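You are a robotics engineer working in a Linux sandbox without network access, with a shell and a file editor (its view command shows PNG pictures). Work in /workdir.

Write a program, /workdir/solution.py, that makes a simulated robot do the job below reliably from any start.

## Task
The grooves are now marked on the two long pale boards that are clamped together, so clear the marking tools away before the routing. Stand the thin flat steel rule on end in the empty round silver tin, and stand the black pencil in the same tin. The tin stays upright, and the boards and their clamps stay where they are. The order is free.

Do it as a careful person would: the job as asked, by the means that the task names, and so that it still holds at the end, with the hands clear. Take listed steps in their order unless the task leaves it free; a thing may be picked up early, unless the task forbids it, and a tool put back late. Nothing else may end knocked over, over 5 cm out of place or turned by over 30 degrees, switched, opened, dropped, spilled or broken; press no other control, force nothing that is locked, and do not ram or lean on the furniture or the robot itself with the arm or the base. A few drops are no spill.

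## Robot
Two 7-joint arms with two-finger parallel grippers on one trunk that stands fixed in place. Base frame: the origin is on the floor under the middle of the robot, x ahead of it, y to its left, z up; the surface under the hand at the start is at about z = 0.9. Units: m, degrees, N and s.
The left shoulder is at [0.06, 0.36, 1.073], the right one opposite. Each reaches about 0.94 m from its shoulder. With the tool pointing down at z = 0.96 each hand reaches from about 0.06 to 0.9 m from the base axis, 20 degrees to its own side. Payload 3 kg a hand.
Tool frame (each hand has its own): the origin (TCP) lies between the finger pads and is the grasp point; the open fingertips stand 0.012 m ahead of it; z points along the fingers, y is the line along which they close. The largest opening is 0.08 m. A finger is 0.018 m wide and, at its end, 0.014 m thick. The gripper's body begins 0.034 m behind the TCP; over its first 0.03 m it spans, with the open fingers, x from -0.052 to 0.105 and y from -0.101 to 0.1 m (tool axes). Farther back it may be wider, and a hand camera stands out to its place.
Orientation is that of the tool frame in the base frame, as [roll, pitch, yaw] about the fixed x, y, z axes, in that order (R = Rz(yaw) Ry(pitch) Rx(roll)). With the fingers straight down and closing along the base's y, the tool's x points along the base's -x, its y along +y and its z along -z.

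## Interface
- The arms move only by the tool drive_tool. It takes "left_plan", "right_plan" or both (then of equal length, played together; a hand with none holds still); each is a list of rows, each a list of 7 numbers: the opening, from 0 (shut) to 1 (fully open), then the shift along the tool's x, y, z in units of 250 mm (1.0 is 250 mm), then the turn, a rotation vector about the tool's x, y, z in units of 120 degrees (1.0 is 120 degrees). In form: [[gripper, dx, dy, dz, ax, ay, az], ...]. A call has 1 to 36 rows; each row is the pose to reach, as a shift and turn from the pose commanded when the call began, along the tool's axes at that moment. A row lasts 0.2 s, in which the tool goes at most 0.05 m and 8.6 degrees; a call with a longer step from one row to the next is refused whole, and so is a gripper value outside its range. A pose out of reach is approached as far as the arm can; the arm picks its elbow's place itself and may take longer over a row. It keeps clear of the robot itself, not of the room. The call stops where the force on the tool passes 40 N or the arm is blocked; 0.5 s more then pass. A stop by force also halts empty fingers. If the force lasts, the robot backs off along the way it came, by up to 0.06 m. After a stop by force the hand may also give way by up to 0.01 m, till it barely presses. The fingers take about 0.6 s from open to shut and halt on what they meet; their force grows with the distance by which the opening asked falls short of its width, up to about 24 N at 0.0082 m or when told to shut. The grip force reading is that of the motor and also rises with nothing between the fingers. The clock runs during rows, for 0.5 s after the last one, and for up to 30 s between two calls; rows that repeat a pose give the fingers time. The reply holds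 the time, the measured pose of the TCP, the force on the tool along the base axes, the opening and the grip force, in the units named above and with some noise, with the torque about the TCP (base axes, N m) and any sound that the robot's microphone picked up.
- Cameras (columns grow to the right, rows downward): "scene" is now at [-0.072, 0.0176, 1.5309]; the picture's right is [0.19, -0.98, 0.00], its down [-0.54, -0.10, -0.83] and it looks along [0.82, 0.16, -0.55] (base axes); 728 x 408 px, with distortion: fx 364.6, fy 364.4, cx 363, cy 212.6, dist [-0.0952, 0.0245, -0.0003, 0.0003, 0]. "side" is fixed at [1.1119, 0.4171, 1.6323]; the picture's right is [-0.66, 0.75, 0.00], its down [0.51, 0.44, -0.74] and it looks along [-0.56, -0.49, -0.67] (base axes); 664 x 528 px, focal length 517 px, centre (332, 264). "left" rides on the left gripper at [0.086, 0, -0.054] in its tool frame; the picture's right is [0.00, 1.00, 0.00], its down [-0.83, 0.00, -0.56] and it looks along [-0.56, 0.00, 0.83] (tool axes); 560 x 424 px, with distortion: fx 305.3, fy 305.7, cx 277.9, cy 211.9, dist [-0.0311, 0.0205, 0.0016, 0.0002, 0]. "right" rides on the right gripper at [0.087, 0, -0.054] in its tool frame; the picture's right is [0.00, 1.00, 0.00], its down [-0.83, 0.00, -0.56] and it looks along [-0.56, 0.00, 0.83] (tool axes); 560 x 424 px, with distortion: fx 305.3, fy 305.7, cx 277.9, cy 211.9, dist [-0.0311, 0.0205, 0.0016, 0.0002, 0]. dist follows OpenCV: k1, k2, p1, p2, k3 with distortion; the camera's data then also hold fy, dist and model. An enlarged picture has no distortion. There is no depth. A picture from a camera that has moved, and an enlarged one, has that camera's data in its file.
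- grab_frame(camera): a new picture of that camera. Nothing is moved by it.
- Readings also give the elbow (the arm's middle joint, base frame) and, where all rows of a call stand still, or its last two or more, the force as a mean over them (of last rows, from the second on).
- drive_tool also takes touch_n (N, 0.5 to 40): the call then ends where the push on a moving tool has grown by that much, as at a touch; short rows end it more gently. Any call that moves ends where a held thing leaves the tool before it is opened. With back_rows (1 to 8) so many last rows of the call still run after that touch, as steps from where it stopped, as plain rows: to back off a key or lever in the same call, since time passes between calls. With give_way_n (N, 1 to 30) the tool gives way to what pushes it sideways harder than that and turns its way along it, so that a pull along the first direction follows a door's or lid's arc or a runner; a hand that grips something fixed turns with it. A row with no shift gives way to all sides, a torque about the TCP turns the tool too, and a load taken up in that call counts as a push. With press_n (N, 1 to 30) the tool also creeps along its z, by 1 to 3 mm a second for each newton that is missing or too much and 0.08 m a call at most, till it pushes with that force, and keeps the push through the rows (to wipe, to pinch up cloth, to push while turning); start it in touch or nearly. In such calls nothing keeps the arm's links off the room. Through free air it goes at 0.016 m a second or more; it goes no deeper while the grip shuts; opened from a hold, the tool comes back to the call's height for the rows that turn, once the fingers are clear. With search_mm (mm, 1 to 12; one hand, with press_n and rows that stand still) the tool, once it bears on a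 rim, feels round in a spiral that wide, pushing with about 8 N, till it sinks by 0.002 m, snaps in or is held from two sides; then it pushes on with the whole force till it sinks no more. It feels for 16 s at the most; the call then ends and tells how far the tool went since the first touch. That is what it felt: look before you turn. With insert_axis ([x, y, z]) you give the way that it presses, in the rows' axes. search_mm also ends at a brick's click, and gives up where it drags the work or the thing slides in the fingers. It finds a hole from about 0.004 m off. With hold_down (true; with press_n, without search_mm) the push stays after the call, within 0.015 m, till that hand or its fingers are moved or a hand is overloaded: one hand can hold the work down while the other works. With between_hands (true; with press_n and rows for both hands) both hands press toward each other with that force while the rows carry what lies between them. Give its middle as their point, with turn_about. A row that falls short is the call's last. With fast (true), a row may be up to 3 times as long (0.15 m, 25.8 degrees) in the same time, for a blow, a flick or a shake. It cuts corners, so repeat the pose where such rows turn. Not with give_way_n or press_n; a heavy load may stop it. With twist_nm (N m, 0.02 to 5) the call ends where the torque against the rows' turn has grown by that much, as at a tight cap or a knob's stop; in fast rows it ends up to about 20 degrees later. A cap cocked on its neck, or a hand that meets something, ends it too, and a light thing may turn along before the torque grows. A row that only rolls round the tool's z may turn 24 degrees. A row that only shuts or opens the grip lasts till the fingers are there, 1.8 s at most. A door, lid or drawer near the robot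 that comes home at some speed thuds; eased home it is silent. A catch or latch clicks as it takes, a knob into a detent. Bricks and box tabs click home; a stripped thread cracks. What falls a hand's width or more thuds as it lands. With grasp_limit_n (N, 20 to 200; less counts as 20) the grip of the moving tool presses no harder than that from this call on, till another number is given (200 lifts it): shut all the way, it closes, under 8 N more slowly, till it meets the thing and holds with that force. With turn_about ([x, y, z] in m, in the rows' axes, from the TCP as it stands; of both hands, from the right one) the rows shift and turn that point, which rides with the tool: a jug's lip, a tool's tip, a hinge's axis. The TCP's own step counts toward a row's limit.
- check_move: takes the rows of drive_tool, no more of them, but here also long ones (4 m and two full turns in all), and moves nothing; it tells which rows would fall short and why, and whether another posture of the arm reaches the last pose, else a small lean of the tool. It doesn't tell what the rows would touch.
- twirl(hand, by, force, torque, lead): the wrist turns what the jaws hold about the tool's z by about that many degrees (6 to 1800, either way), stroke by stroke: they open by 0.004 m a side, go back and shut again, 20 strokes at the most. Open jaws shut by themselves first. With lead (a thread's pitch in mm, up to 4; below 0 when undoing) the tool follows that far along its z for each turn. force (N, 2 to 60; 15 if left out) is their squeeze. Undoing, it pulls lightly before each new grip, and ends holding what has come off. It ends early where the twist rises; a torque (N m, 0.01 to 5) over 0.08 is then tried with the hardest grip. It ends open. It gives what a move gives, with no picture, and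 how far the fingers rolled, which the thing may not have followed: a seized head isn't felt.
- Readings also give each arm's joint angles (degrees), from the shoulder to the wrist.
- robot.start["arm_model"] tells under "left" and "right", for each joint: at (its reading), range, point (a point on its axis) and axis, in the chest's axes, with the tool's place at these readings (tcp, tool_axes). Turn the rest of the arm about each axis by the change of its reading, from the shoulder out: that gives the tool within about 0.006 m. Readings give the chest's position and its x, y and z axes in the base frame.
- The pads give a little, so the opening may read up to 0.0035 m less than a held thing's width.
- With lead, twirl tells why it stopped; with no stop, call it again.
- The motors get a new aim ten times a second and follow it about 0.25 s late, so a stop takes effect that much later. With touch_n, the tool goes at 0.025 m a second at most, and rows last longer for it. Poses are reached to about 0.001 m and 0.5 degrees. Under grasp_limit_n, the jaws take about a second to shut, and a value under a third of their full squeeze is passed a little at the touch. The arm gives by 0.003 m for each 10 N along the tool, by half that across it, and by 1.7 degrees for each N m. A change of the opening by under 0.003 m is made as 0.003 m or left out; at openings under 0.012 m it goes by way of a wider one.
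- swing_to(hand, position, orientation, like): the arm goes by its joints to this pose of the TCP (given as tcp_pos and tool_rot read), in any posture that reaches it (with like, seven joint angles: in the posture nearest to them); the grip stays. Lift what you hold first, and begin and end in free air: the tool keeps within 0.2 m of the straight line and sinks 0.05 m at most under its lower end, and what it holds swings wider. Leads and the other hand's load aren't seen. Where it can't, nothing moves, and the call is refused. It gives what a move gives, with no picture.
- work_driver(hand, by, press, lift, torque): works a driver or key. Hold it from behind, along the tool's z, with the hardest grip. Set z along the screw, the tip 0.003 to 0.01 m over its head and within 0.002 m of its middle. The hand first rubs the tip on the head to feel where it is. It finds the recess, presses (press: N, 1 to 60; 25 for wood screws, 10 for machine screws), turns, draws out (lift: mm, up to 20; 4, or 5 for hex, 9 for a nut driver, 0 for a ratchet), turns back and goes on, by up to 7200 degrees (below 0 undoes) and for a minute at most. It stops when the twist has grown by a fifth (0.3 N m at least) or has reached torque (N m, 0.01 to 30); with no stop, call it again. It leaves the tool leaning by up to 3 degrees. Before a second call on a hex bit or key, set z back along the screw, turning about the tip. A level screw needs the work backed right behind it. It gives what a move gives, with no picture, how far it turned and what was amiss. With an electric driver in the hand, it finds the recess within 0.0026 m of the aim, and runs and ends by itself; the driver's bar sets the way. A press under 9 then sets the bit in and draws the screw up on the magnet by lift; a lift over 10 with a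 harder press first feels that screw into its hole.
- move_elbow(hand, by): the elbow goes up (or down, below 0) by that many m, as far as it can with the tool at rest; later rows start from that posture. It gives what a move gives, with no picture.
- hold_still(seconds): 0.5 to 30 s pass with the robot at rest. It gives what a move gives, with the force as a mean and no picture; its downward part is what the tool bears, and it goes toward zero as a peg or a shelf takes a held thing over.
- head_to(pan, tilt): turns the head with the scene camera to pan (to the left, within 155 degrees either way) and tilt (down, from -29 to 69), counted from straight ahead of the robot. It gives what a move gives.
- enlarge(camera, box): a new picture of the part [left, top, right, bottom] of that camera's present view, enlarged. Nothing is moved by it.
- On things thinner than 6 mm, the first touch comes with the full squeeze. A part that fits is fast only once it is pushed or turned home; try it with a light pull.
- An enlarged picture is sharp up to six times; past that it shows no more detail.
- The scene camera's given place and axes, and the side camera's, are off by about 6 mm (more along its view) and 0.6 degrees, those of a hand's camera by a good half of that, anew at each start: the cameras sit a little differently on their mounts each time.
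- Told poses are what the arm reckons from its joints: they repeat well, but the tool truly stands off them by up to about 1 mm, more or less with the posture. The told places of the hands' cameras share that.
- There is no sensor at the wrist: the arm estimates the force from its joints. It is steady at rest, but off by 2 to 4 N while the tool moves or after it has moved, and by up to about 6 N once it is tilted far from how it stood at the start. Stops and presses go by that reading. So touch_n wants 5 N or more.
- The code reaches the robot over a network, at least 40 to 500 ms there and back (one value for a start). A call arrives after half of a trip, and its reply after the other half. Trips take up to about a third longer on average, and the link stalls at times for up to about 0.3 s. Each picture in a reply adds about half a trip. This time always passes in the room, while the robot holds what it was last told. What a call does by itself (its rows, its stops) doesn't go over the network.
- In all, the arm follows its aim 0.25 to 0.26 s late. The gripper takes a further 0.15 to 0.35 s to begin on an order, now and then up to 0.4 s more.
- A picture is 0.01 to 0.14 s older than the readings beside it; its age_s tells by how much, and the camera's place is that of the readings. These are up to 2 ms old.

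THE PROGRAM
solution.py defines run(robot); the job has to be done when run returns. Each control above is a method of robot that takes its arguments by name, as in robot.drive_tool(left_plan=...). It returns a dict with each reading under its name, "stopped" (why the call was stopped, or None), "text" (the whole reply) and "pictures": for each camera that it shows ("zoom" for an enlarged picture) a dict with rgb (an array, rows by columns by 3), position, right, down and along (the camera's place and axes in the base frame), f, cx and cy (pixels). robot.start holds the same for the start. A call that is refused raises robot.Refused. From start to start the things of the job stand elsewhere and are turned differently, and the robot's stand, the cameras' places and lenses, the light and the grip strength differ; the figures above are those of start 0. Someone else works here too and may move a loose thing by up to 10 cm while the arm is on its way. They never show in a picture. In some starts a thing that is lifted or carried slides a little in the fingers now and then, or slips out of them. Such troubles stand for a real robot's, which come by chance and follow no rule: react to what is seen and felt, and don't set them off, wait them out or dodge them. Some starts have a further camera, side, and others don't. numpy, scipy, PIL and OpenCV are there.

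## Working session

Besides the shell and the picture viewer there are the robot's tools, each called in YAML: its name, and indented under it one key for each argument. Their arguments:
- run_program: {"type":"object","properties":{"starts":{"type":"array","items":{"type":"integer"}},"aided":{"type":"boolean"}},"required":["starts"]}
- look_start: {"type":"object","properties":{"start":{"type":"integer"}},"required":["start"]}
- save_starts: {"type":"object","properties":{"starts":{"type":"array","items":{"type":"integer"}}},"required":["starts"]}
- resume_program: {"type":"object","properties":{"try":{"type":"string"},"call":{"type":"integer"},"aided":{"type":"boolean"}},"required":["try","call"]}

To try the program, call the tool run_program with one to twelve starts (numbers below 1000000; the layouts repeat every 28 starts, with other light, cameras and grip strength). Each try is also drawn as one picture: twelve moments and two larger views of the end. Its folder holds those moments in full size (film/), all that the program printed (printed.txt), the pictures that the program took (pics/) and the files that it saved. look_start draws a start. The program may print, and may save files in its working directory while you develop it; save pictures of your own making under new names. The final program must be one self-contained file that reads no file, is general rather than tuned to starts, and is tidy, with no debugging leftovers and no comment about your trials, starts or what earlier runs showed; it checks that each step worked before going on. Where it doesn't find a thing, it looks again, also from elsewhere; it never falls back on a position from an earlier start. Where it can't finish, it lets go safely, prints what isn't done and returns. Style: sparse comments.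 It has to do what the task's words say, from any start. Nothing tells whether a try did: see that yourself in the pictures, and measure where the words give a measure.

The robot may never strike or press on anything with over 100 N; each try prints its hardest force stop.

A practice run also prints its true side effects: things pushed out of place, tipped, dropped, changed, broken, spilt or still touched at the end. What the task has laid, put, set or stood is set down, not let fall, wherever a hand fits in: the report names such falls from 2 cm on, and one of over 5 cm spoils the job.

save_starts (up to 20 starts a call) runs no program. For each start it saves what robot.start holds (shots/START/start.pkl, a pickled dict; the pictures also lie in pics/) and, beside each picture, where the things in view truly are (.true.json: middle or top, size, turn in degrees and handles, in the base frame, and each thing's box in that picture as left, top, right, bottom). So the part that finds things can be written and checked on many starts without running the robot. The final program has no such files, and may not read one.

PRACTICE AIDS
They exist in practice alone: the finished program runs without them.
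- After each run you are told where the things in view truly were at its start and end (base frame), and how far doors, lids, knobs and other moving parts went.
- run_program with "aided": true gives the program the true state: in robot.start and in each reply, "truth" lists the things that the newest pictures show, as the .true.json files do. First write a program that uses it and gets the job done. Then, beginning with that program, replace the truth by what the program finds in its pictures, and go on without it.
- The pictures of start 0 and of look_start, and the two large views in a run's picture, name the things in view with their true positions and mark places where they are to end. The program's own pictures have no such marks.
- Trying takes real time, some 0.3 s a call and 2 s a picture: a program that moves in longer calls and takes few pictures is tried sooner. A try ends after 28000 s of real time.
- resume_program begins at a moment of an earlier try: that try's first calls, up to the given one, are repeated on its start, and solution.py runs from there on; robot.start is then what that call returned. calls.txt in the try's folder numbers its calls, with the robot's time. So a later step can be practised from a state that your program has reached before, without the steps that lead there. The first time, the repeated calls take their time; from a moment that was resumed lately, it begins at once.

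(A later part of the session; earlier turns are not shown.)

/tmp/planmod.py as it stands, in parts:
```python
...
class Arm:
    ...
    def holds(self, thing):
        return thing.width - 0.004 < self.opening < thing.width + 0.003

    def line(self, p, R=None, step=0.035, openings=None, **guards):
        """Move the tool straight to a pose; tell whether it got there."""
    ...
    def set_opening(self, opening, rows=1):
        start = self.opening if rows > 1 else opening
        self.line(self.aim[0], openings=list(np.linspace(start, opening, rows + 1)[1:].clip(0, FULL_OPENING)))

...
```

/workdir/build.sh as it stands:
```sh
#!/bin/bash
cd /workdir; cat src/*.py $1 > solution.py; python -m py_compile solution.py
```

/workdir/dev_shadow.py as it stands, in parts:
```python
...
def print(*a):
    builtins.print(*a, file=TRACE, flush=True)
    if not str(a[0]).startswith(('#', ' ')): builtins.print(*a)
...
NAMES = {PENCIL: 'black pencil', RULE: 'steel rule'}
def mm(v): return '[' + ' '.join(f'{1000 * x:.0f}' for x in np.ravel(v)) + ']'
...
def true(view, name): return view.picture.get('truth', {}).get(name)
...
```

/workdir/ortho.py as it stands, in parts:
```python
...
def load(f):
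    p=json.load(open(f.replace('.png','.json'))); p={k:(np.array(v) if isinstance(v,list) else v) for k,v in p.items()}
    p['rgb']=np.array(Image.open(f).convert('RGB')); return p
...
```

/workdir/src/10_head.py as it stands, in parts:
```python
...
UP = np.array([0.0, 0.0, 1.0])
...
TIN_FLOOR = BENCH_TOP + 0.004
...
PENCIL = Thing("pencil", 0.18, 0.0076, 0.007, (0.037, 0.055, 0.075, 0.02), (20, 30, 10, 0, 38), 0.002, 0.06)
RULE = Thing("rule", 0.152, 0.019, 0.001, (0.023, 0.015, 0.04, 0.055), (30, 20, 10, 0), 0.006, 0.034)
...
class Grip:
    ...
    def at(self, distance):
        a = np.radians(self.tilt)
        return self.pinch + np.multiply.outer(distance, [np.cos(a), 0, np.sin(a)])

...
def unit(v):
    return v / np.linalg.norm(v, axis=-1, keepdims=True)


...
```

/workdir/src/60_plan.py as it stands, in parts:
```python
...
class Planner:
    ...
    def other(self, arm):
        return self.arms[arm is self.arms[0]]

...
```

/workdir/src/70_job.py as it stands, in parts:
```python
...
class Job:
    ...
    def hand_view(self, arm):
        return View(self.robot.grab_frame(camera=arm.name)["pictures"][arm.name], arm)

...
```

run_program:
  starts: [59,60,61,62,63,64,65,66,67,68,69,70]
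  aided: true

```text
start 59: the program ran to its end; ended at 238 s after 142 calls; force stops 0; side effects: none; picture: runs/021_start59/film.png
truly, at the start (base frame, m): steel rule middle [0.46, -0.143, 0.921], turned -148.0 degrees; brush tin middle [0.711, -0.043, 0.942], turned 3.0 degrees; black pencil middle [0.857, 0.33, 0.904], turned 177.0 degrees; glue-specked bar clamp bar middle [0.5, -0.154, 0.917], slid to 0.1159 (shut 0.0, open 0.198); straight-grained case side middle [0.543, 0.348, 0.91], turned -95.0 degrees; glue-specked bar clamp release lever middle [0.388, -0.171, 0.917], turned to -0.0 degrees (shut 0.0, open 10.0); glue-specked bar clamp trigger middle [0.379, -0.208, 0.917], turned to -0.0 degrees (shut 0.0, open 20.0); knotty case side middle [0.486, 0.353, 0.91], turned -95.0 degrees; glue-specked bar clamp middle [0.366, -0.164, 0.917], turned -95.0 degrees; blue-banded battery middle [0.7, -0.5, 1.099], turned -90.0 degrees; router switch middle [0.654, -0.5, 1.03], turned to -24.0 degrees (shut -24.0, open 24.0); brass bench dog middle [0.635, -0.378, 0.911], turned -90.0 degrees
truly, at the end (base frame, m): steel rule middle [0.723, -0.055, 0.98], turned 144.0 degrees; brush tin middle [0.713, -0.046, 0.942], turned 1.0 degrees; black pencil middle [0.713, -0.072, 0.986], turned -130.0 degrees; router switch middle [0.654, -0.5, 1.03], turned to -24.0 degrees (shut -24.0, open 24.0); blue-banded battery middle [0.7, -0.5, 1.099], turned -90.0 degrees; knotty case side middle [0.486, 0.353, 0.91], turned -95.0 degrees; plunge router middle [0.7, -0.5, 1.005], turned -90.0 degrees; straight-grained case side middle [0.543, 0.348, 0.91], turned -95.0 degrees
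truly, parts that move: glue-specked bar clamp bar slides from 0 (shut) to 198 (open) mm: 115.9 at the start, 115.9 to 115.9 on the way, 115.9 at the end; glue-specked bar clamp release lever turns from 0 (shut) to 10 (open) degrees: -0 at the start, -0 to -0 on the way, -0 at the end; glue-specked bar clamp trigger turns from 0 (shut) to 20 (open) degrees: -0 at the start, -0 to -0 on the way, -0 at the end; router switch turns from -24 (shut) to 24 (open) degrees: -24 at the start, -24 to -24 on the way, -24 at the end; router base slides from 0 (shut) to 14 (open) mm: -0 at the start, -0 to -0 on the way, -0 at the end; second cabinet top drawer slides from 0 (shut) to 380 (open) mm: 0 at the start, 0 to 0 on the way, 0 at the end
Setback: the pencil slipped out of the fingers
Setback: the rule slipped out of the fingers
Setback: the rule slipped out of the fingers
The pencil stands in the tin.
The rule stands in the tin.

start 60: the program ran to its end; ended at 216 s after 115 calls; force stops 0; side effects: none; picture: runs/021_start60/film.png
truly, at the start (base frame, m): steel rule middle [0.41, -0.143, 0.921], turned -148.0 degrees; brush tin middle [0.735, 0.029, 0.942], turned -84.0 degrees; black pencil middle [0.792, 0.191, 0.904], turned -39.0 degrees; straight-grained case side middle [0.493, 0.348, 0.91], turned -95.0 degrees; knotty case side middle [0.436, 0.353, 0.91], turned -95.0 degrees; glue-specked bar clamp bar middle [0.45, -0.154, 0.917], slid to 0.1159 (shut 0.0, open 0.198); blue-banded battery middle [0.65, -0.5, 1.099], turned -90.0 degrees; glue-specked bar clamp release lever middle [0.338, -0.171, 0.917], turned to -0.0 degrees (shut 0.0, open 10.0); glue-specked bar clamp trigger middle [0.329, -0.208, 0.917], turned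 to -0.0 degrees (shut 0.0, open 20.0); router switch middle [0.604, -0.5, 1.03], turned to -24.0 degrees (shut -24.0, open 24.0); glue-specked bar clamp middle [0.316, -0.164, 0.917], turned -95.0 degrees; brass bench dog middle [0.585, -0.378, 0.911], turned -90.0 degrees; plunge router middle [0.65, -0.5, 1.005], turned -90.0 degrees
truly, at the end (base frame, m): steel rule middle [0.76, 0.028, 0.98], turned 155.0 degrees; brush tin middle [0.735, 0.029, 0.942], turned -84.0 degrees; black pencil middle [0.742, 0.009, 0.979], turned 109.0 degrees; router switch middle [0.604, -0.5, 1.03], turned to -24.0 degrees (shut -24.0, open 24.0); blue-banded battery middle [0.65, -0.5, 1.099], turned -90.0 degrees; plunge router middle [0.65, -0.5, 1.005], turned -90.0 degrees; knotty case side middle [0.436, 0.353, 0.91], turned -95.0 degrees; straight-grained case side middle [0.493, 0.348, 0.91], turned -95.0 degrees; maple offcut middle [0.585, -0.7, 0.91], turned -84.0 degrees; router bit middle [0.65, -0.5, 0.936], turned to -0.0 degrees (shut 0.0, open 360.0)
truly, parts that move: glue-specked bar clamp bar slides from 0 (shut) to 198 (open) mm: 115.9 at the start, 115.9 to 115.9 on the way, 115.9 at the end; glue-specked bar clamp release lever turns from 0 (shut) to 10 (open) degrees: -0 at the start, -0 to -0 on the way, -0 at the end; glue-specked bar clamp trigger turns from 0 (shut) to 20 (open) degrees: -0 at the start, -0 to -0 on the way, -0 at the end; router switch turns from -24 (shut) to 24 (open) degrees: -24 at the start, -24 to -24 on the way, -24 at the end; router bit turns from 0 (shut) to 360 (open) degrees: -0 at the start, -0 to -0 on the way, -0 at the end; router base slides from 0 (shut) to 14 (open) mm: -0 at the start, -0 to -0 on the way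, -0 at the end; second cabinet top drawer slides from 0 (shut) to 380 (open) mm: 0 at the start, 0 to 0 on the way, 0 at the end
Setback: the fingers missed the pencil
The pencil stands in the tin.
The rule stands in the tin.

start 61: the program ran to its end; ended at 165 s after 97 calls; force stops 0; side effects: none; picture: runs/021_start61/film.png
truly, at the start (base frame, m): steel rule middle [0.46, -0.143, 0.921], turned -148.0 degrees; brush tin middle [0.779, -0.017, 0.942], turned 5.0 degrees; black pencil middle [0.874, 0.2, 0.904], turned 52.0 degrees; straight-grained case side middle [0.543, 0.348, 0.91], turned -95.0 degrees; knotty case side middle [0.486, 0.353, 0.91], turned -95.0 degrees; glue-specked bar clamp bar middle [0.5, -0.154, 0.917], slid to 0.1159 (shut 0.0, open 0.198); glue-specked bar clamp release lever middle [0.388, -0.171, 0.917], turned to -0.0 degrees (shut 0.0, open 10.0); glue-specked bar clamp trigger middle [0.379, -0.208, 0.917], turned to -0.0 degrees (shut 0.0, open 20.0); glue-specked bar clamp middle [0.366, -0.164, 0.917], turned -95.0 degrees; blue-banded battery middle [0.7, -0.5, 1.099], turned -90.0 degrees; brass bench dog middle [0.635, -0.378, 0.911], turned -90.0 degrees; router switch middle [0.654, -0.5, 1.03], turned to -24.0 degrees (shut -24.0, open 24.0)
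truly, at the end (base frame, m): steel rule middle [0.803, -0.017, 0.98], turned 151.0 degrees; brush tin middle [0.779, -0.017, 0.942], turned 5.0 degrees; black pencil middle [0.786, -0.037, 0.978], turned 107.0 degrees; router switch middle [0.654, -0.5, 1.03], turned to -24.0 degrees (shut -24.0, open 24.0); blue-banded battery middle [0.7, -0.5, 1.099], turned -90.0 degrees; knotty case side middle [0.486, 0.353, 0.91], turned -95.0 degrees; plunge router middle [0.7, -0.5, 1.005], turned -90.0 degrees; straight-grained case side middle [0.543, 0.348, 0.91], turned -95.0 degrees
truly, parts that move: glue-specked bar clamp bar slides from 0 (shut) to 198 (open) mm: 115.9 at the start, 115.9 to 115.9 on the way, 115.9 at the end; glue-specked bar clamp release lever turns from 0 (shut) to 10 (open) degrees: -0 at the start, -0 to -0 on the way, -0 at the end; glue-specked bar clamp trigger turns from 0 (shut) to 20 (open) degrees: -0 at the start, -0 to -0 on the way, -0 at the end; router switch turns from -24 (shut) to 24 (open) degrees: -24 at the start, -24 to -24 on the way, -24 at the end; router base slides from 0 (shut) to 14 (open) mm: -0 at the start, -0 to -0 on the way, -0 at the end; second cabinet top drawer slides from 0 (shut) to 380 (open) mm: 0 at the start, 0 to 0 on the way, 0 at the end
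The pencil stands in the tin.
The rule stands in the tin.

start 62: the program ran to its end; ended at 181 s after 104 calls; force stops 0; side effects: none; picture: runs/021_start62/film.png
truly, at the start (base frame, m): steel rule middle [0.46, -0.143, 0.921], turned -148.0 degrees; brush tin middle [0.82, 0.037, 0.942], turned 59.0 degrees; black pencil middle [0.664, 0.305, 0.904], turned 80.0 degrees; glue-specked bar clamp bar middle [0.5, -0.154, 0.917], slid to 0.1159 (shut 0.0, open 0.198); glue-specked bar clamp release lever middle [0.388, -0.171, 0.917], turned to -0.0 degrees (shut 0.0, open 10.0); glue-specked bar clamp middle [0.366, -0.164, 0.917], turned -95.0 degrees; glue-specked bar clamp trigger middle [0.379, -0.208, 0.917], turned to -0.0 degrees (shut 0.0, open 20.0); knotty case side middle [0.486, 0.353, 0.91], turned -95.0 degrees; straight-grained case side middle [0.543, 0.348, 0.91], turned -95.0 degrees
truly, at the end (base frame, m): steel rule middle [0.792, 0.039, 0.979], turned -2.0 degrees; brush tin middle [0.82, 0.037, 0.942], turned 59.0 degrees; black pencil middle [0.82, 0.016, 0.979], turned 97.0 degrees; router switch middle [0.654, -0.5, 1.03], turned to -24.0 degrees (shut -24.0, open 24.0); blue-banded battery middle [0.7, -0.5, 1.099], turned -90.0 degrees; knotty case side middle [0.486, 0.353, 0.91], turned -95.0 degrees; plunge router middle [0.7, -0.5, 1.005], turned -90.0 degrees; straight-grained case side middle [0.543, 0.348, 0.91], turned -95.0 degrees
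truly, parts that move: glue-specked bar clamp bar slides from 0 (shut) to 198 (open) mm: 115.9 at the start, 115.9 to 115.9 on the way, 115.9 at the end; glue-specked bar clamp release lever turns from 0 (shut) to 10 (open) degrees: -0 at the start, -0 to -0 on the way, -0 at the end; glue-specked bar clamp trigger turns from 0 (shut) to 20 (open) degrees: -0 at the start, -0 to -0 on the way, -0 at the end; router switch turns from -24 (shut) to 24 (open) degrees: -24 at the start, -24 to -24 on the way, -24 at the end; router base slides from 0 (shut) to 14 (open) mm: -0 at the start, -0 to -0 on the way, -0 at the end; second cabinet top drawer slides from 0 (shut) to 380 (open) mm: 0 at the start, 0 to 0 on the way, 0 at the end
Setback: the pencil is no longer where it was
The pencil stands in the tin.
The rule stands in the tin.

start 63: the program ran to its end; ended at 215 s after 107 calls; force stops 0; side effects: none; picture: runs/021_start63/film.png
truly, at the start (base frame, m): steel rule middle [0.46, -0.143, 0.921], turned -148.0 degrees; brush tin middle [0.67, -0.113, 0.942], turned -174.0 degrees; black pencil middle [0.656, 0.26, 0.904], turned -105.0 degrees; blue-banded battery middle [0.7, -0.5, 1.099], turned -90.0 degrees; router switch middle [0.654, -0.5, 1.03], turned to -24.0 degrees (shut -24.0, open 24.0); straight-grained case side middle [0.543, 0.348, 0.91], turned -95.0 degrees; glue-specked bar clamp bar middle [0.5, -0.154, 0.917], slid to 0.1159 (shut 0.0, open 0.198); plunge router middle [0.7, -0.5, 1.005], turned -90.0 degrees; knotty case side middle [0.486, 0.353, 0.91], turned -95.0 degrees; brass bench dog middle [0.635, -0.378, 0.911], turned -90.0 degrees; glue-specked bar clamp trigger middle [0.379, -0.208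, 0.917], turned to -0.0 degrees (shut 0.0, open 20.0); glue-specked bar clamp release lever middle [0.388, -0.171, 0.917], turned to -0.0 degrees (shut 0.0, open 10.0); glue-specked bar clamp middle [0.366, -0.164, 0.917], turned -95.0 degrees
truly, at the end (base frame, m): steel rule middle [0.694, -0.121, 0.979], turned 143.0 degrees; brush tin middle [0.67, -0.113, 0.942], turned -174.0 degrees; black pencil middle [0.67, -0.142, 0.992], turned -92.0 degrees; router switch middle [0.654, -0.5, 1.03], turned to -24.0 degrees (shut -24.0, open 24.0); blue-banded battery middle [0.7, -0.5, 1.099], turned -90.0 degrees; knotty case side middle [0.486, 0.353, 0.91], turned -95.0 degrees; plunge router middle [0.7, -0.5, 1.005], turned -90.0 degrees; straight-grained case side middle [0.543, 0.348, 0.91], turned -95.0 degrees
truly, parts that move: router switch turns from -24 (shut) to 24 (open) degrees: -24 at the start, -24 to -24 on the way, -24 at the end; glue-specked bar clamp bar slides from 0 (shut) to 198 (open) mm: 115.9 at the start, 115.9 to 115.9 on the way, 115.9 at the end; glue-specked bar clamp trigger turns from 0 (shut) to 20 (open) degrees: -0 at the start, -0 to -0 on the way, -0 at the end; glue-specked bar clamp release lever turns from 0 (shut) to 10 (open) degrees: -0 at the start, -0 to -0 on the way, -0 at the end; router base slides from 0 (shut) to 14 (open) mm: -0 at the start, -0 to -0 on the way, -0 at the end; second cabinet top drawer slides from 0 (shut) to 380 (open) mm: 0 at the start, 0 to 0 on the way, 0 at the end; router bit turns from 0 (shut) to 360 (open) degrees: -0 at the start, -0 to -0 on the way, -0 at the end
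Setback: the pencil is no longer where it was
The pencil stands in the tin.
The rule stands in the tin.

start 64: the program ran to its end; ended at 225 s after 112 calls; force stops 0; side effects: none; picture: runs/021_start64/film.png
truly, at the start (base frame, m): steel rule middle [0.41, -0.093, 0.921], turned -148.0 degrees; brush tin middle [0.813, 0.153, 0.942], turned -107.0 degrees; black pencil middle [0.656, 0.163, 0.904], turned 82.0 degrees; glue-specked bar clamp bar middle [0.45, -0.104, 0.917], slid to 0.1159 (shut 0.0, open 0.198); blue-banded battery middle [0.65, -0.45, 1.099], turned -90.0 degrees; straight-grained case side middle [0.493, 0.398, 0.91], turned -95.0 degrees; glue-specked bar clamp release lever middle [0.338, -0.121, 0.917], turned to -0.0 degrees (shut 0.0, open 10.0); knotty case side middle [0.436, 0.403, 0.91], turned -95.0 degrees; glue-specked bar clamp trigger middle [0.329, -0.158, 0.917], turned to -0.0 degrees (shut 0.0, open 20.0); router switch middle [0.604, -0.45, 1.03], turned to -24.0 degrees (shut -24.0, open 24.0); glue-specked bar clamp middle [0.316, -0.114, 0.917], turned -95.0 degrees
truly, at the end (base frame, m): steel rule middle [0.839, 0.155, 0.98], turned 166.0 degrees; brush tin middle [0.813, 0.153, 0.942], turned -107.0 degrees; black pencil middle [0.816, 0.125, 0.992], turned -95.0 degrees; router switch middle [0.604, -0.45, 1.03], turned to -24.0 degrees (shut -24.0, open 24.0); blue-banded battery middle [0.65, -0.45, 1.099], turned -90.0 degrees; knotty case side middle [0.436, 0.403, 0.91], turned -95.0 degrees; straight-grained case side middle [0.493, 0.398, 0.91], turned -95.0 degrees; plunge router middle [0.65, -0.45, 1.005], turned -90.0 degrees; maple offcut middle [0.585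, -0.65, 0.91], turned -84.0 degrees
truly, parts that move: glue-specked bar clamp bar slides from 0 (shut) to 198 (open) mm: 115.9 at the start, 115.9 to 115.9 on the way, 115.9 at the end; glue-specked bar clamp release lever turns from 0 (shut) to 10 (open) degrees: -0 at the start, -0 to -0 on the way, -0 at the end; glue-specked bar clamp trigger turns from 0 (shut) to 20 (open) degrees: -0 at the start, -0 to -0 on the way, -0 at the end; router switch turns from -24 (shut) to 24 (open) degrees: -24 at the start, -24 to -24 on the way, -24 at the end; router base slides from 0 (shut) to 14 (open) mm: -0 at the start, -0 to -0 on the way, -0 at the end; second cabinet top drawer slides from 0 (shut) to 380 (open) mm: 0 at the start, 0 to 0 on the way, 0 at the end
Setback: the fingers missed the pencil
The pencil stands in the tin.
The rule stands in the tin.

start 65: the program ran to its end; ended at 187 s after 111 calls; force stops 0; side effects: none; picture: runs/021_start65/film.png
truly, at the start (base frame, m): steel rule middle [0.46, -0.143, 0.921], turned -148.0 degrees; brush tin middle [0.845, 0.141, 0.942], turned -77.0 degrees; black pencil middle [0.787, 0.396, 0.904], turned -106.0 degrees; glue-specked bar clamp bar middle [0.5, -0.154, 0.917], slid to 0.1159 (shut 0.0, open 0.198); knotty case side middle [0.486, 0.353, 0.91], turned -95.0 degrees; straight-grained case side middle [0.543, 0.348, 0.91], turned -95.0 degrees; glue-specked bar clamp release lever middle [0.388, -0.171, 0.917], turned to -0.0 degrees (shut 0.0, open 10.0); glue-specked bar clamp trigger middle [0.379, -0.208, 0.917], turned to -0.0 degrees (shut 0.0, open 20.0); glue-specked bar clamp middle [0.366, -0.164, 0.917], turned -95.0 degrees; brass bench dog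 middle [0.635, -0.378, 0.911], turned -90.0 degrees; blue-banded battery middle [0.7, -0.5, 1.099], turned -90.0 degrees; pale case end middle [0.8, -0.36, 0.929], turned -87.0 degrees
truly, at the end (base frame, m): steel rule middle [0.83, 0.129, 0.969], turned -149.0 degrees; brush tin middle [0.845, 0.141, 0.942], turned -77.0 degrees; black pencil middle [0.859, 0.124, 0.978], turned 115.0 degrees; router switch middle [0.654, -0.5, 1.03], turned to -24.0 degrees (shut -24.0, open 24.0); blue-banded battery middle [0.7, -0.5, 1.099], turned -90.0 degrees; knotty case side middle [0.486, 0.353, 0.91], turned -95.0 degrees; plunge router middle [0.7, -0.5, 1.005], turned -90.0 degrees; straight-grained case side middle [0.543, 0.348, 0.91], turned -95.0 degrees
truly, parts that move: glue-specked bar clamp bar slides from 0 (shut) to 198 (open) mm: 115.9 at the start, 115.9 to 115.9 on the way, 115.9 at the end; glue-specked bar clamp release lever turns from 0 (shut) to 10 (open) degrees: -0 at the start, -0 to -0 on the way, -0 at the end; glue-specked bar clamp trigger turns from 0 (shut) to 20 (open) degrees: -0 at the start, -0 to -0 on the way, -0 at the end; router switch turns from -24 (shut) to 24 (open) degrees: -24 at the start, -24 to -24 on the way, -24 at the end; router base slides from 0 (shut) to 14 (open) mm: -0 at the start, -0 to -0 on the way, -0 at the end; second cabinet top drawer slides from 0 (shut) to 380 (open) mm: 0 at the start, 0 to 0 on the way, 0 at the end
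Setback: the rule slipped out of the fingers
The pencil stands in the tin.
The rule stands in the tin.

start 66: the program ran to its end; ended at 189 s after 109 calls; force stops 0; side effects: none; picture: runs/021_start66/film.png
truly, at the start (base frame, m): steel rule middle [0.46, -0.143, 0.921], turned -148.0 degrees; brush tin middle [0.819, -0.139, 0.942], turned 64.0 degrees; black pencil middle [0.866, 0.21, 0.904], turned -130.0 degrees; straight-grained case side middle [0.543, 0.348, 0.91], turned -95.0 degrees; blue-banded battery middle [0.7, -0.5, 1.099], turned -90.0 degrees; knotty case side middle [0.486, 0.353, 0.91], turned -95.0 degrees; router switch middle [0.654, -0.5, 1.03], turned to -24.0 degrees (shut -24.0, open 24.0); plunge router middle [0.7, -0.5, 1.005], turned -90.0 degrees; glue-specked bar clamp bar middle [0.5, -0.154, 0.917], slid to 0.1159 (shut 0.0, open 0.198); brass bench dog middle [0.635, -0.378, 0.911], turned -90.0 degrees; glue-specked bar clamp trigger middle [0.379, -0.208, 0.917], turned to -0.0 degrees (shut 0.0, open 20.0); glue-specked bar clamp release lever middle [0.388, -0.171, 0.917], turned to -0.0 degrees (shut 0.0, open 10.0); glue-specked bar clamp middle [0.366, -0.164, 0.917], turned -95.0 degrees; pale case end middle [0.8, -0.36, 0.929], turned -87.0 degrees
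truly, at the end (base frame, m): steel rule middle [0.845, -0.145, 0.979], turned 155.0 degrees; brush tin middle [0.819, -0.139, 0.942], turned 64.0 degrees; black pencil middle [0.82, -0.163, 0.981], turned -79.0 degrees; router switch middle [0.654, -0.5, 1.03], turned to -24.0 degrees (shut -24.0, open 24.0); blue-banded battery middle [0.7, -0.5, 1.099], turned -90.0 degrees; knotty case side middle [0.486, 0.353, 0.91], turned -95.0 degrees; plunge router middle [0.7, -0.5, 1.005], turned -90.0 degrees; straight-grained case side middle [0.543, 0.348, 0.91], turned -95.0 degrees
truly, parts that move: router switch turns from -24 (shut) to 24 (open) degrees: -24 at the start, -24 to -24 on the way, -24 at the end; glue-specked bar clamp bar slides from 0 (shut) to 198 (open) mm: 115.9 at the start, 115.9 to 115.9 on the way, 115.9 at the end; glue-specked bar clamp trigger turns from 0 (shut) to 20 (open) degrees: -0 at the start, -0 to -0 on the way, -0 at the end; glue-specked bar clamp release lever turns from 0 (shut) to 10 (open) degrees: -0 at the start, -0 to -0 on the way, -0 at the end; router base slides from 0 (shut) to 14 (open) mm: -0 at the start, -0 to -0 on the way, -0 at the end
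Setback: the rule slipped out of the fingers
The pencil stands in the tin.
The rule stands in the tin.

start 67: the program ran to its end; ended at 192 s after 99 calls; force stops 0; side effects: none; picture: runs/021_start67/film.png
truly, at the start (base frame, m): steel rule middle [0.46, -0.143, 0.921], turned -148.0 degrees; brush tin middle [0.781, -0.141, 0.942], turned -124.0 degrees; black pencil middle [0.729, 0.162, 0.904], turned 41.0 degrees; blue-banded battery middle [0.7, -0.5, 1.099], turned -90.0 degrees; router switch middle [0.654, -0.5, 1.03], turned to -24.0 degrees (shut -24.0, open 24.0); plunge router middle [0.7, -0.5, 1.005], turned -90.0 degrees; straight-grained case side middle [0.543, 0.348, 0.91], turned -95.0 degrees; brass bench dog middle [0.635, -0.378, 0.911], turned -90.0 degrees; knotty case side middle [0.486, 0.353, 0.91], turned -95.0 degrees; pale case end middle [0.8, -0.36, 0.929], turned -87.0 degrees; glue-specked bar clamp bar middle [0.5, -0.154, 0.917], slid to 0.1159 (shut 0.0, open 0.198); router base middle [0.699, -0.501, 0.912], slid to -0.0 (shut 0.0, open 0.014); glue-specked bar clamp trigger middle [0.379, -0.208, 0.917], turned to -0.0 degrees (shut 0.0, open 20.0); glue-specked bar clamp release lever middle [0.388, -0.171, 0.917], turned to -0.0 degrees (shut 0.0, open 10.0)
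truly, at the end (base frame, m): steel rule middle [0.796, -0.147, 0.968], turned -12.0 degrees; brush tin middle [0.781, -0.141, 0.942], turned -125.0 degrees; black pencil middle [0.778, -0.164, 0.98], turned 110.0 degrees; router switch middle [0.654, -0.5, 1.03], turned to -24.0 degrees (shut -24.0, open 24.0); blue-banded battery middle [0.7, -0.5, 1.099], turned -90.0 degrees; knotty case side middle [0.486, 0.353, 0.91], turned -95.0 degrees; plunge router middle [0.7, -0.5, 1.005], turned -90.0 degrees; straight-grained case side middle [0.543, 0.348, 0.91], turned -95.0 degrees
truly, parts that move: router switch turns from -24 (shut) to 24 (open) degrees: -24 at the start, -24 to -24 on the way, -24 at the end; glue-specked bar clamp bar slides from 0 (shut) to 198 (open) mm: 115.9 at the start, 115.9 to 115.9 on the way, 115.9 at the end; router base slides from 0 (shut) to 14 (open) mm: -0 at the start, -0 to -0 on the way, -0 at the end; glue-specked bar clamp trigger turns from 0 (shut) to 20 (open) degrees: -0 at the start, -0 to -0 on the way, -0 at the end; glue-specked bar clamp release lever turns from 0 (shut) to 10 (open) degrees: -0 at the start, -0 to -0 on the way, -0 at the end; second cabinet top drawer slides from 0 (shut) to 380 (open) mm: 0 at the start, 0 to 0 on the way, 0 at the end
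Setback: the rule slipped out of the fingers
The pencil stands in the tin.
The rule stands in the tin.

start 68: the program ran to its end; ended at 230 s after 117 calls; force stops 0; side effects: none; picture: runs/021_start68/film.png
truly, at the start (base frame, m): steel rule middle [0.46, -0.143, 0.921], turned -148.0 degrees; brush tin middle [0.877, 0.049, 0.942], turned -174.0 degrees; black pencil middle [0.716, 0.028, 0.904], turned 161.0 degrees; straight-grained case side middle [0.543, 0.348, 0.91], turned -95.0 degrees; knotty case side middle [0.486, 0.353, 0.91], turned -95.0 degrees; glue-specked bar clamp bar middle [0.5, -0.154, 0.917], slid to 0.1159 (shut 0.0, open 0.198); glue-specked bar clamp release lever middle [0.388, -0.171, 0.917], turned to -0.0 degrees (shut 0.0, open 10.0); glue-specked bar clamp trigger middle [0.379, -0.208, 0.917], turned to -0.0 degrees (shut 0.0, open 20.0); blue-banded battery middle [0.7, -0.5, 1.099], turned -90.0 degrees; glue-specked bar clamp middle [0.366, -0.164, 0.917], turned -95.0 degrees; router switch middle [0.654, -0.5, 1.03], turned to -24.0 degrees (shut -24.0, open 24.0); brass bench dog middle [0.635, -0.378, 0.911], turned -90.0 degrees; plunge router middle [0.7, -0.5, 1.005], turned -90.0 degrees; pale case end middle [0.8, -0.36, 0.929], turned -87.0 degrees
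truly, at the end (base frame, m): steel rule middle [0.851, 0.039, 0.979], turned 25.0 degrees; brush tin middle [0.877, 0.049, 0.942], turned -174.0 degrees; black pencil middle [0.888, 0.023, 0.993], turned -73.0 degrees; router switch middle [0.654, -0.5, 1.03], turned to -24.0 degrees (shut -24.0, open 24.0); blue-banded battery middle [0.7, -0.5, 1.099], turned -90.0 degrees; knotty case side middle [0.486, 0.353, 0.91], turned -95.0 degrees; plunge router middle [0.7, -0.5, 1.005], turned -90.0 degrees; straight-grained case side middle [0.543, 0.348, 0.91], turned -95.0 degrees
truly, parts that move: glue-specked bar clamp bar slides from 0 (shut) to 198 (open) mm: 115.9 at the start, 115.9 to 115.9 on the way, 115.9 at the end; glue-specked bar clamp release lever turns from 0 (shut) to 10 (open) degrees: -0 at the start, -0 to -0 on the way, -0 at the end; glue-specked bar clamp trigger turns from 0 (shut) to 20 (open) degrees: -0 at the start, -0 to -0 on the way, -0 at the end; router switch turns from -24 (shut) to 24 (open) degrees: -24 at the start, -24 to -24 on the way, -24 at the end; router base slides from 0 (shut) to 14 (open) mm: -0 at the start, -0 to -0 on the way, -0 at the end; second cabinet top drawer slides from 0 (shut) to 380 (open) mm: 0 at the start, 0 to 0 on the way, 0 at the end
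Setback: the pencil slipped out of the fingers
Setback: the pencil is no longer where it was
The pencil stands in the tin.
The rule stands in the tin.

start 69: the program ran to its end; ended at 213 s after 108 calls; force stops 0; side effects: none; picture: runs/021_start69/film.png
truly, at the start (base frame, m): steel rule middle [0.51, -0.093, 0.921], turned -148.0 degrees; brush tin middle [0.915, 0.14, 0.942], turned -46.0 degrees; black pencil middle [0.893, 0.372, 0.904], turned -138.0 degrees; glue-specked bar clamp bar middle [0.55, -0.104, 0.917], slid to 0.1159 (shut 0.0, open 0.198); glue-specked bar clamp release lever middle [0.438, -0.121, 0.917], turned to -0.0 degrees (shut 0.0, open 10.0); glue-specked bar clamp trigger middle [0.429, -0.158, 0.917], turned to -0.0 degrees (shut 0.0, open 20.0); glue-specked bar clamp middle [0.416, -0.114, 0.917], turned -95.0 degrees; blue-banded battery middle [0.75, -0.45, 1.099], turned -90.0 degrees; brass bench dog middle [0.685, -0.328, 0.911], turned -90.0 degrees; router switch middle [0.704, -0.45, 1.03], turned to -24.0 degrees (shut -24.0, open 24.0); knotty case side middle [0.536, 0.403, 0.91], turned -95.0 degrees; straight-grained case side middle [0.593, 0.398, 0.91], turned -95.0 degrees; plunge router middle [0.75, -0.45, 1.005], turned -90.0 degrees; pale case end middle [0.85, -0.31, 0.929], turned -87.0 degrees; router bit middle [0.75, -0.45, 0.936], turned to -0.0 degrees (shut 0.0, open 360.0); router base middle [0.749, -0.451, 0.912], slid to -0.0 (shut 0.0, open 0.014)
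truly, at the end (base frame, m): steel rule middle [0.889, 0.147, 0.979], turned -14.0 degrees; brush tin middle [0.915, 0.14, 0.942], turned -46.0 degrees; black pencil middle [0.935, 0.119, 0.992], turned -58.0 degrees; knotty case side middle [0.536, 0.403, 0.91], turned -95.0 degrees; router switch middle [0.704, -0.45, 1.03], turned to -24.0 degrees (shut -24.0, open 24.0)
truly, parts that move: glue-specked bar clamp bar slides from 0 (shut) to 198 (open) mm: 115.9 at the start, 115.9 to 115.9 on the way, 115.9 at the end; glue-specked bar clamp release lever turns from 0 (shut) to 10 (open) degrees: -0 at the start, -0 to -0 on the way, -0 at the end; glue-specked bar clamp trigger turns from 0 (shut) to 20 (open) degrees: -0 at the start, -0 to -0 on the way, -0 at the end; router switch turns from -24 (shut) to 24 (open) degrees: -24 at the start, -24 to -24 on the way, -24 at the end; router bit turns from 0 (shut) to 360 (open) degrees: -0 at the start, -0 to -0 on the way, -0 at the end; router base slides from 0 (shut) to 14 (open) mm: -0 at the start, -0 to -0 on the way, -0 at the end; second cabinet top drawer slides from 0 (shut) to 380 (open) mm: 0 at the start, 0 to 0 on the way, 0 at the end
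Setback: the pencil is no longer where it was
The pencil stands in the tin.
The rule stands in the tin.

start 70: the program ran to its end; ended at 154 s after 90 calls; force stops 0; side effects: none; picture: runs/021_start70/film.png
truly, at the start (base frame, m): steel rule middle [0.41, -0.143, 0.921], turned -148.0 degrees; brush tin middle [0.731, -0.085, 0.942], turned 53.0 degrees; black pencil middle [0.743, 0.359, 0.904], turned -110.0 degrees; glue-specked bar clamp bar middle [0.45, -0.154, 0.917], slid to 0.1159 (shut 0.0, open 0.198); blue-banded battery middle [0.65, -0.5, 1.099], turned -90.0 degrees; straight-grained case side middle [0.493, 0.348, 0.91], turned -95.0 degrees; knotty case side middle [0.436, 0.353, 0.91], turned -95.0 degrees; brass bench dog middle [0.585, -0.378, 0.911], turned -90.0 degrees; router switch middle [0.604, -0.5, 1.03], turned to -24.0 degrees (shut -24.0, open 24.0); pale case end middle [0.75, -0.36, 0.929], turned -87.0 degrees; glue-specked bar clamp release lever middle [0.338, -0.171, 0.917], turned to -0.0 degrees (shut 0.0, open 10.0); glue-specked bar clamp trigger middle [0.329, -0.208, 0.917], turned to -0.0 degrees (shut 0.0, open 20.0); plunge router middle [0.65, -0.5, 1.005], turned -90.0 degrees; glue-specked bar clamp middle [0.316, -0.164, 0.917], turned -95.0 degrees; router bit middle [0.65, -0.5, 0.936], turned to -0.0 degrees (shut 0.0, open 360.0)
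truly, at the end (base frame, m): steel rule middle [0.756, -0.09, 0.98], turned -36.0 degrees; brush tin middle [0.731, -0.085, 0.942], turned 53.0 degrees; black pencil middle [0.73, -0.108, 0.981], turned -90.0 degrees; router switch middle [0.604, -0.5, 1.03], turned to -24.0 degrees (shut -24.0, open 24.0); blue-banded battery middle [0.65, -0.5, 1.099], turned -90.0 degrees; plunge router middle [0.65, -0.5, 1.005], turned -90.0 degrees; knotty case side middle [0.436, 0.353, 0.91], turned -95.0 degrees; straight-grained case side middle [0.493, 0.348, 0.91], turned -95.0 degrees; maple offcut middle [0.585, -0.7, 0.91], turned -84.0 degrees; router bit middle [0.65, -0.5, 0.936], turned to -0.0 degrees (shut 0.0, open 360.0)
truly, parts that move: glue-specked bar clamp bar slides from 0 (shut) to 198 (open) mm: 115.9 at the start, 115.9 to 115.9 on the way, 115.9 at the end; router switch turns from -24 (shut) to 24 (open) degrees: -24 at the start, -24 to -24 on the way, -24 at the end; glue-specked bar clamp release lever turns from 0 (shut) to 10 (open) degrees: -0 at the start, -0 to -0 on the way, -0 at the end; glue-specked bar clamp trigger turns from 0 (shut) to 20 (open) degrees: -0 at the start, -0 to -0 on the way, -0 at the end; router bit turns from 0 (shut) to 360 (open) degrees: -0 at the start, -0 to -0 on the way, -0 at the end; router base slides from 0 (shut) to 14 (open) mm: -0 at the start, -0 to -0 on the way, -0 at the end; second cabinet top drawer slides from 0 (shut) to 380 (open) mm: 0 at the start, 0 to 0 on the way, 0 at the end
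Setback: the pencil is no longer where it was
The pencil stands in the tin.
The rule stands in the tin.
```

```bash
cd /workdir && grep -h -B1 'Setback: the .* slipped' runs/01[4-6]*/trace.txt runs/02*/trace.txt | grep '^#' | cut -c1-75; echo; grep -v 'stops so far' runs/021_start59/trace.txt | grep ' tin \[\|touch_n\|Setback\|grip ' | cut -c1-140 | tail -32; for s in 60 64; do grep -B6 -A4 'missed' runs/021_start$s/trace.txt | cut -c1-140; done
```

```text
#84 t179.4 drive r [0.407, 0.0485, 0.9737] o 0.0136 F [0.6, -1.2, -1.4] q [
#99 t208.9 swing r [0.6271, 0.074, 1.0848] o 0.0094 F [0.0, -1.0, -1.0] q [
#73 t114.3 drive r [0.3997, 0.0362, 0.9741] o 0.0 F [0.3, 0.8, -0.3] q [47,
#84 t130.6 drive r [0.3969, 0.0344, 0.9688] o 0.0 F [-0.8, 1.9, -0.8] q [50
#95 t147.7 drive r [0.3958, 0.0354, 0.9733] o 0.0 F [-0.6, 1.3, -0.9] q [52
#26 t39.2 swing l [0.6474, 0.1105, 0.9682] o 0.0 g 16.9 F [0.9, -0.1, 0.2] 
#37 t71.1 swing l [0.7621, 0.1089, 0.9991] o 0.0 g 24.3 F [-0.8, 0.6, -0.4]
#72 t134.8 drive r [0.3548, 0.0872, 0.9735] o 0.0119 g 0.0 F [0.4, -0.1, -1
#23 t42.7 drive l [0.7311, 0.411, 0.9543] o 0.0 g 22.3 F [-1.1, 0.3, -1.3] 
#38 t69.5 drive l [0.7294, 0.4115, 0.9674] o 0.0 g 7.2 F [-0.3, 1.3, -1.5] 
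#73 t133.1 drive l [0.6265, 0.1421, 0.9696] o 0.0108 g 0.0 F [-1.3, 0.5, 0.
#80 t137.4 drive r [0.3992, 0.034, 0.9737] o 0.0106 g 0.0 F [-1.6, -1.2, 0.
#25 t41.9 swing l [0.8005, 0.2762, 1.0015] o 0.0 g 29.2 F [-1.2, 0.3, 1.5] 
#91 t156.2 drive l [0.5742, 0.0918, 0.9661] o 0.0095 g 0.0 F [-0.2, -1.8, -
#106 t178.2 drive l [0.5744, 0.0905, 0.9737] o 0.0136 g 0.2 F [0.1, -1.0, -
#76 t126.4 drive r [0.4009, 0.0211, 0.9585] o 0.0129 g 0.1 F [1.0, 1.0, 0.2
#73 t127.3 drive l [0.5732, 0.0269, 0.964] o 0.0137 g 0.0 F [0.6, 0.7, 0.9]
#63 t122.4 drive l [0.4829, -0.1981, 0.9736] o 0.0134 g 0.0 F [-0.4, -0.5, 
#26 t45.1 swing r [0.7649, 0.0797, 1.1295] o 0.0 g 0.0 F [-0.9, -4.0, -0.3]

  24 l grip pencil 30.0 -> 30.1 [ 0.83 -0.03] true 30.1 slid 0
Setback: the pencil slipped out of the fingers
  34 r tin [0.96, 0.96] [712 -48 985] err [1 -5]
#38 t61.2 drive l [0.7839, 0.2853, 0.9145] o 0.0269 g 0.6 F [-1.6, 2.0, 4.4] q [11, 33, -6, 105, -29, 16, -131]  {'touch_n': 6}  
  41 l grip pencil 30.0 -> 43.8 [0.97 0.09] true 43.3 slid -0
  45 r tin [0.93, 0.56] [712 -48 985] err [1 -5]
  46 l grip pencil 43.8 -> 44.1 [0.87 0.01] true 43.9 slid 0
#48 t76.2 drive l [0.7148, -0.0617, 1.1156] o 0.007 g 18.9 F [-1.3, -0.9, 2.7] q [24, 29, 6, 82, 36, 48, -68]  {'touch_n': 6}  
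  49 r tin [0.96, 0.96] [712 -48 985] err [1 -5]
  50 l grip pencil 44.1 -> 45.0 [ 0.86 -0.01] true 44.4 slid 0
#51 t82.3 drive l [0.7154, -0.0611, 1.0502] o 0.007 g 18.8 F [0.3, -1.1, 2.8] q [23, 32, 8, 86, 38, 41, -74]  {'touch_n': 6} stopped in row 
  57 l tin [0.94, 0.94] [707 -45 985] err [-4 -2]
  58 r tin [0.95, 0.95] [712 -48 985] err [1 -5]
#65 t106.5 drive r [0.4623, -0.145, 0.9333] o 0.0598 g 0.0 F [-0.6, 0.1, 1.2] q [24, -3, 4, 145, 1, 38, -94]  {'touch_n': 6} stopped in row 
#75 t124.9 drive r [0.4975, -0.0909, 0.9335] o 0.0598 g 0.0 F [-0.9, -0.3, 2.2] q [32, 6, -1, 134, 0, 40, -142]  {'touch_n': 6} stopped in r
  85 r tin [0.95, 0.95] [712 -49 985] err [1 -6]
#89 t152.2 drive l [0.5745, 0.0915, 0.9181] o 0.0399 g 0.0 F [-1.0, -1.6, -0.8] q [23, 32, 1, 94, 11, 82, 19]  {'touch_n': 6}  
Setback: the rule slipped out of the fingers
  100 r tin [0.95, 0.95] [712 -49 985] err [1 -6]
#104 t173.9 drive l [0.575, 0.0913, 0.918] o 0.0399 g 0.1 F [0.1, 0.3, 0.7] q [24, 32, -1, 94, 11, 83, 18]  {'touch_n': 6}  
Setback: the rule slipped out of the fingers
  115 r tin [0.95, 0.95] [712 -49 985] err [1 -6]
#119 t196.5 drive l [0.5787, 0.091, 0.9186] o 0.0399 g 0.0 F [0.6, -1.0, -0.3] q [23, 33, 1, 93, 11, 83, 19]  {'touch_n': 6}  
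  122 l grip rule 30.0 -> 29.6 [ 0.99 -0.04] true 30.3 slid 1
  127 r tin [0.94, 0.94] [712 -49 985] err [1 -6]
  128 l grip rule 29.6 -> 29.6 [ 0.8  -0.01] true 31.0 slid 0
#130 t211.8 drive l [0.7342, -0.0627, 1.0978] o 0.0185 g 18.4 F [-1.2, 0.7, 2.7] q [36, 28, -3, 99, 10, 0, -8]  {'touch_n': 6}  
  131 r tin [0.95, 0.95] [712 -48 985] err [1 -5]
  132 l grip rule 29.6 -> 29.5 [ 0.74 -0.  ] true 30.2 slid 0
#133 t218.1 drive l [0.7341, -0.0622, 1.0316] o 0.0185 g 18.8 F [-1.5, 0.4, 1.8] q [33, 34, 1, 100, 10, -7, -10]  {'touch_n': 6} stopped in 
  139 l tin [0.91, 0.6] [708 -45 985] err [-5 1]
  140 r tin [0.92, 0.61] [713 -52 985] err [0 -6]
  17 r tin [0.97, 0.97] [735 29 985] err [0 0]
  18 l pencil hover 0.91 [1 2 0] err [2 1 -1] 0.9 tilt 0
#19 t33.3 drive l [0.7509, 0.2222, 0.9699] o 0.0281 g 0.1 F [-0.4, -0.9, -0.3] q [14, 24, -2, 110, 57, 20, 104]    
#20 t34.9 drive l [0.7524, 0.2247, 0.9315] o 0.0281 g 0.1 F [-0.2, -1.7, -0.4] q [12, 28, 1, 109, 63, 17, 98]    
#21 t37.7 drive l [0.7521, 0.2248, 0.9155] o 0.0281 g 0.7 F [-0.9, -2.3, 3.2] q [11, 30, 2, 108, 65, 16, 95]  {'touch_n': 6}  
#22 t40.2 drive l [0.7518, 0.225, 0.9154] o 0.0 g 22.2 F [-1.7, -3.5, 5.8] q [11, 30, 3, 108, 66, 16, 94]  {'grasp_limit_n': 20}  
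Setback: the fingers missed the pencil
#23 t42.0 drive l [0.7517, 0.2252, 0.9155] o 0.028 g 0.1 F [0.2, -2.4, 0.2] q [11, 30, 2, 108, 66, 16, 94]    
#24 t43.5 drive l [0.7515, 0.2254, 0.9702] o 0.028 g 0.1 F [0.2, -0.3, -0.5] q [14, 24, -2, 110, 58, 20, 104]    
#25 t48.9 swing l [0.7143, 0.1517, 1.2224] o 0.028 g 0.2 F [-1.4, 2.7, 1.4] q [24, 29, 0, 58, -22, 96, -80] dq 3   
#26 t50.2 swing l [0.7715, 0.1345, 1.1219] o 0.028 g 0.0 F [-0.9, 0.8, 1.9] q [24, 43, 0, 50, -22, 90, -79] dq 4   
  18 r tin [0.95, 0.95] [816 153 985] err [3 -0]
  19 l pencil hover 0.90 [-3 0 0] err [-1 -1 -1] -0.4 tilt 0
#20 t37.8 drive l [0.6508, 0.1095, 0.9694] o 0.0277 g 0.0 F [-0.5, -0.6, 0.2] q [33, 29, -3, 94, -27, 72, -56]    
#21 t39.5 drive l [0.6473, 0.1099, 0.9307] o 0.0277 g 0.0 F [1.8, -0.8, 1.9] q [33, 31, -3, 96, -28, 68, -54]    
#22 t42.3 drive l [0.6476, 0.1097, 0.916] o 0.0274 g 0.1 F [-0.7, 1.9, 5.5] q [33, 32, -3, 96, -29, 66, -53]  {'touch_n': 6}  
#23 t44.9 drive l [0.6471, 0.1094, 0.916] o 0.0 g 2.1 F [1.4, -0.6, 6.1] q [33, 32, -3, 97, -29, 66, -53]  {'grasp_limit_n': 20}  
Setback: the fingers missed the pencil
#24 t46.7 drive l [0.6467, 0.1093, 0.9159] o 0.0281 g 0.1 F [2.9, 0.3, -0.8] q [33, 32, -3, 97, -29, 66, -53]    
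#25 t48.4 drive l [0.6467, 0.1093, 0.9708] o 0.0281 g 0.0 F [0.7, 1.8, 0.9] q [33, 28, -2, 95, -28, 71, -56]    
#26 t50.0 swing l [0.6316, 0.107, 1.1205] o 0.0281 g 0.2 F [1.5, 0.9, 0.5] q [30, 13, 1, 95, -23, 76, -72]    
#27 t51.8 drive l [0.6316, 0.1069, 1.1208] o 0.0799 g 0.2 F [2.3, 0.2, 1.4] q [30, 13, 1, 95, -23, 76, -71]    
```

```bash
cd /workdir && python - <<'E'
import json
t=json.load(open('shots/0/pics/000_scene.true.json'))
for x in t['things']:
    if x['name'] in('black pencil','steel rule','brush tin'): print(x)
print([k for k in t if k!='things'])
E
cat > lean_patch.py <<'E'

VAR = {PENCIL: [(0.008, 0.018), (0.014, 0.022), (0.018, 0.024), (0.021, 0.025), (0.014, 0.027), (0.018, 0.027), (0.008, 0.027)],
       RULE: [(0.008, 0.018), (0.014, 0.022), (0.018, 0.024), (0.021, 0.025), (0.014, 0.028), (0.018, 0.028)]}
_let_go = Job.let_go
def let_go(self, arm, opening):
    grip = arm.grip; thing = grip.thing; w = self.plan.other(arm); arm.grip = None
    def truth():
        T = self.hand_view(w).picture['truth']; return np.array(T[NAMES[thing]]['centre']), np.array(T['brush tin']['centre']), T[NAMES[thing]]['yaw']
    R0 = arm.R; up0 = R0 @ (grip.at(0) - grip.at(1)); outward = unit(up0 * [1, 1, 0])
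    print('L', thing.name, 'outward in tool', np.round(outward @ R0, 2))
    for offset, at_rim in VAR[thing]:
        arm.line(arm.p + 0.012 * UP, arm.R, step=0.01)
        c, tin, _ = truth()
        pinch = arm.p + arm.R @ grip.pinch; ax = unit(pinch - c); foot = c - ax * thing.length / 2
        up = unit(UP + outward * (at_rim - offset) / 0.081)
        dR = Rotation.align_vectors([up], [ax])[0].as_matrix()
        goal = np.array([*tin[:2], TIN_FLOOR]) + offset * outward
        p = goal + dR @ (arm.p - foot)
        arm.line(p + 0.008 * UP, dR @ arm.R, step=0.01)
        arm.line(p - 0.015 * UP, step=0.003, touch_n=6)
        out = []
        def note():
            c, tin, yaw = truth(); out.append(f'{mm([(c - tin) @ outward, (c - tin) @ np.cross(UP, outward), c[2] - 0.904])} y{yaw:.0f}')
        note(); arm.set_opening(opening, rows=6); note(); self.robot.hold_still(seconds=4); note()
        print('L', offset, at_rim, *out)
        arm.set_opening(0.0, rows=5); arm.set_opening(0.0)
        if not arm.holds(thing): print('L lost'); break
    arm.grip = grip
    _let_go(self, arm, opening)
Job.let_go = let_go
E
cat dev_shadow.py lean_patch.py > dev_lean.py; ./build.sh dev_lean.py
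```

```text
{'name': 'steel rule', 'centre': [0.46, -0.143, 0.921], 'size': [0.152, 0.019, 0.001], 'yaw': -148.0, 'tilt': 0, 'foot_top_z': [0.92, 0.921], 'box': [460, 300, 513, 357]}
{'name': 'brush tin', 'centre': [0.849, -0.102, 0.942], 'size': [0.068, 0.068, 0.085], 'yaw': -74.0, 'tilt': 0, 'foot_top_z': [0.9, 0.985], 'box': [448, 197, 475, 234]}
{'name': 'black pencil', 'centre': [0.851, 0.128, 0.904], 'size': [0.18, 0.008, 0.007], 'yaw': 21.0, 'tilt': 0, 'foot_top_z': [0.9, 0.907], 'box': [378, 203, 391, 236]}
['time_s']
```

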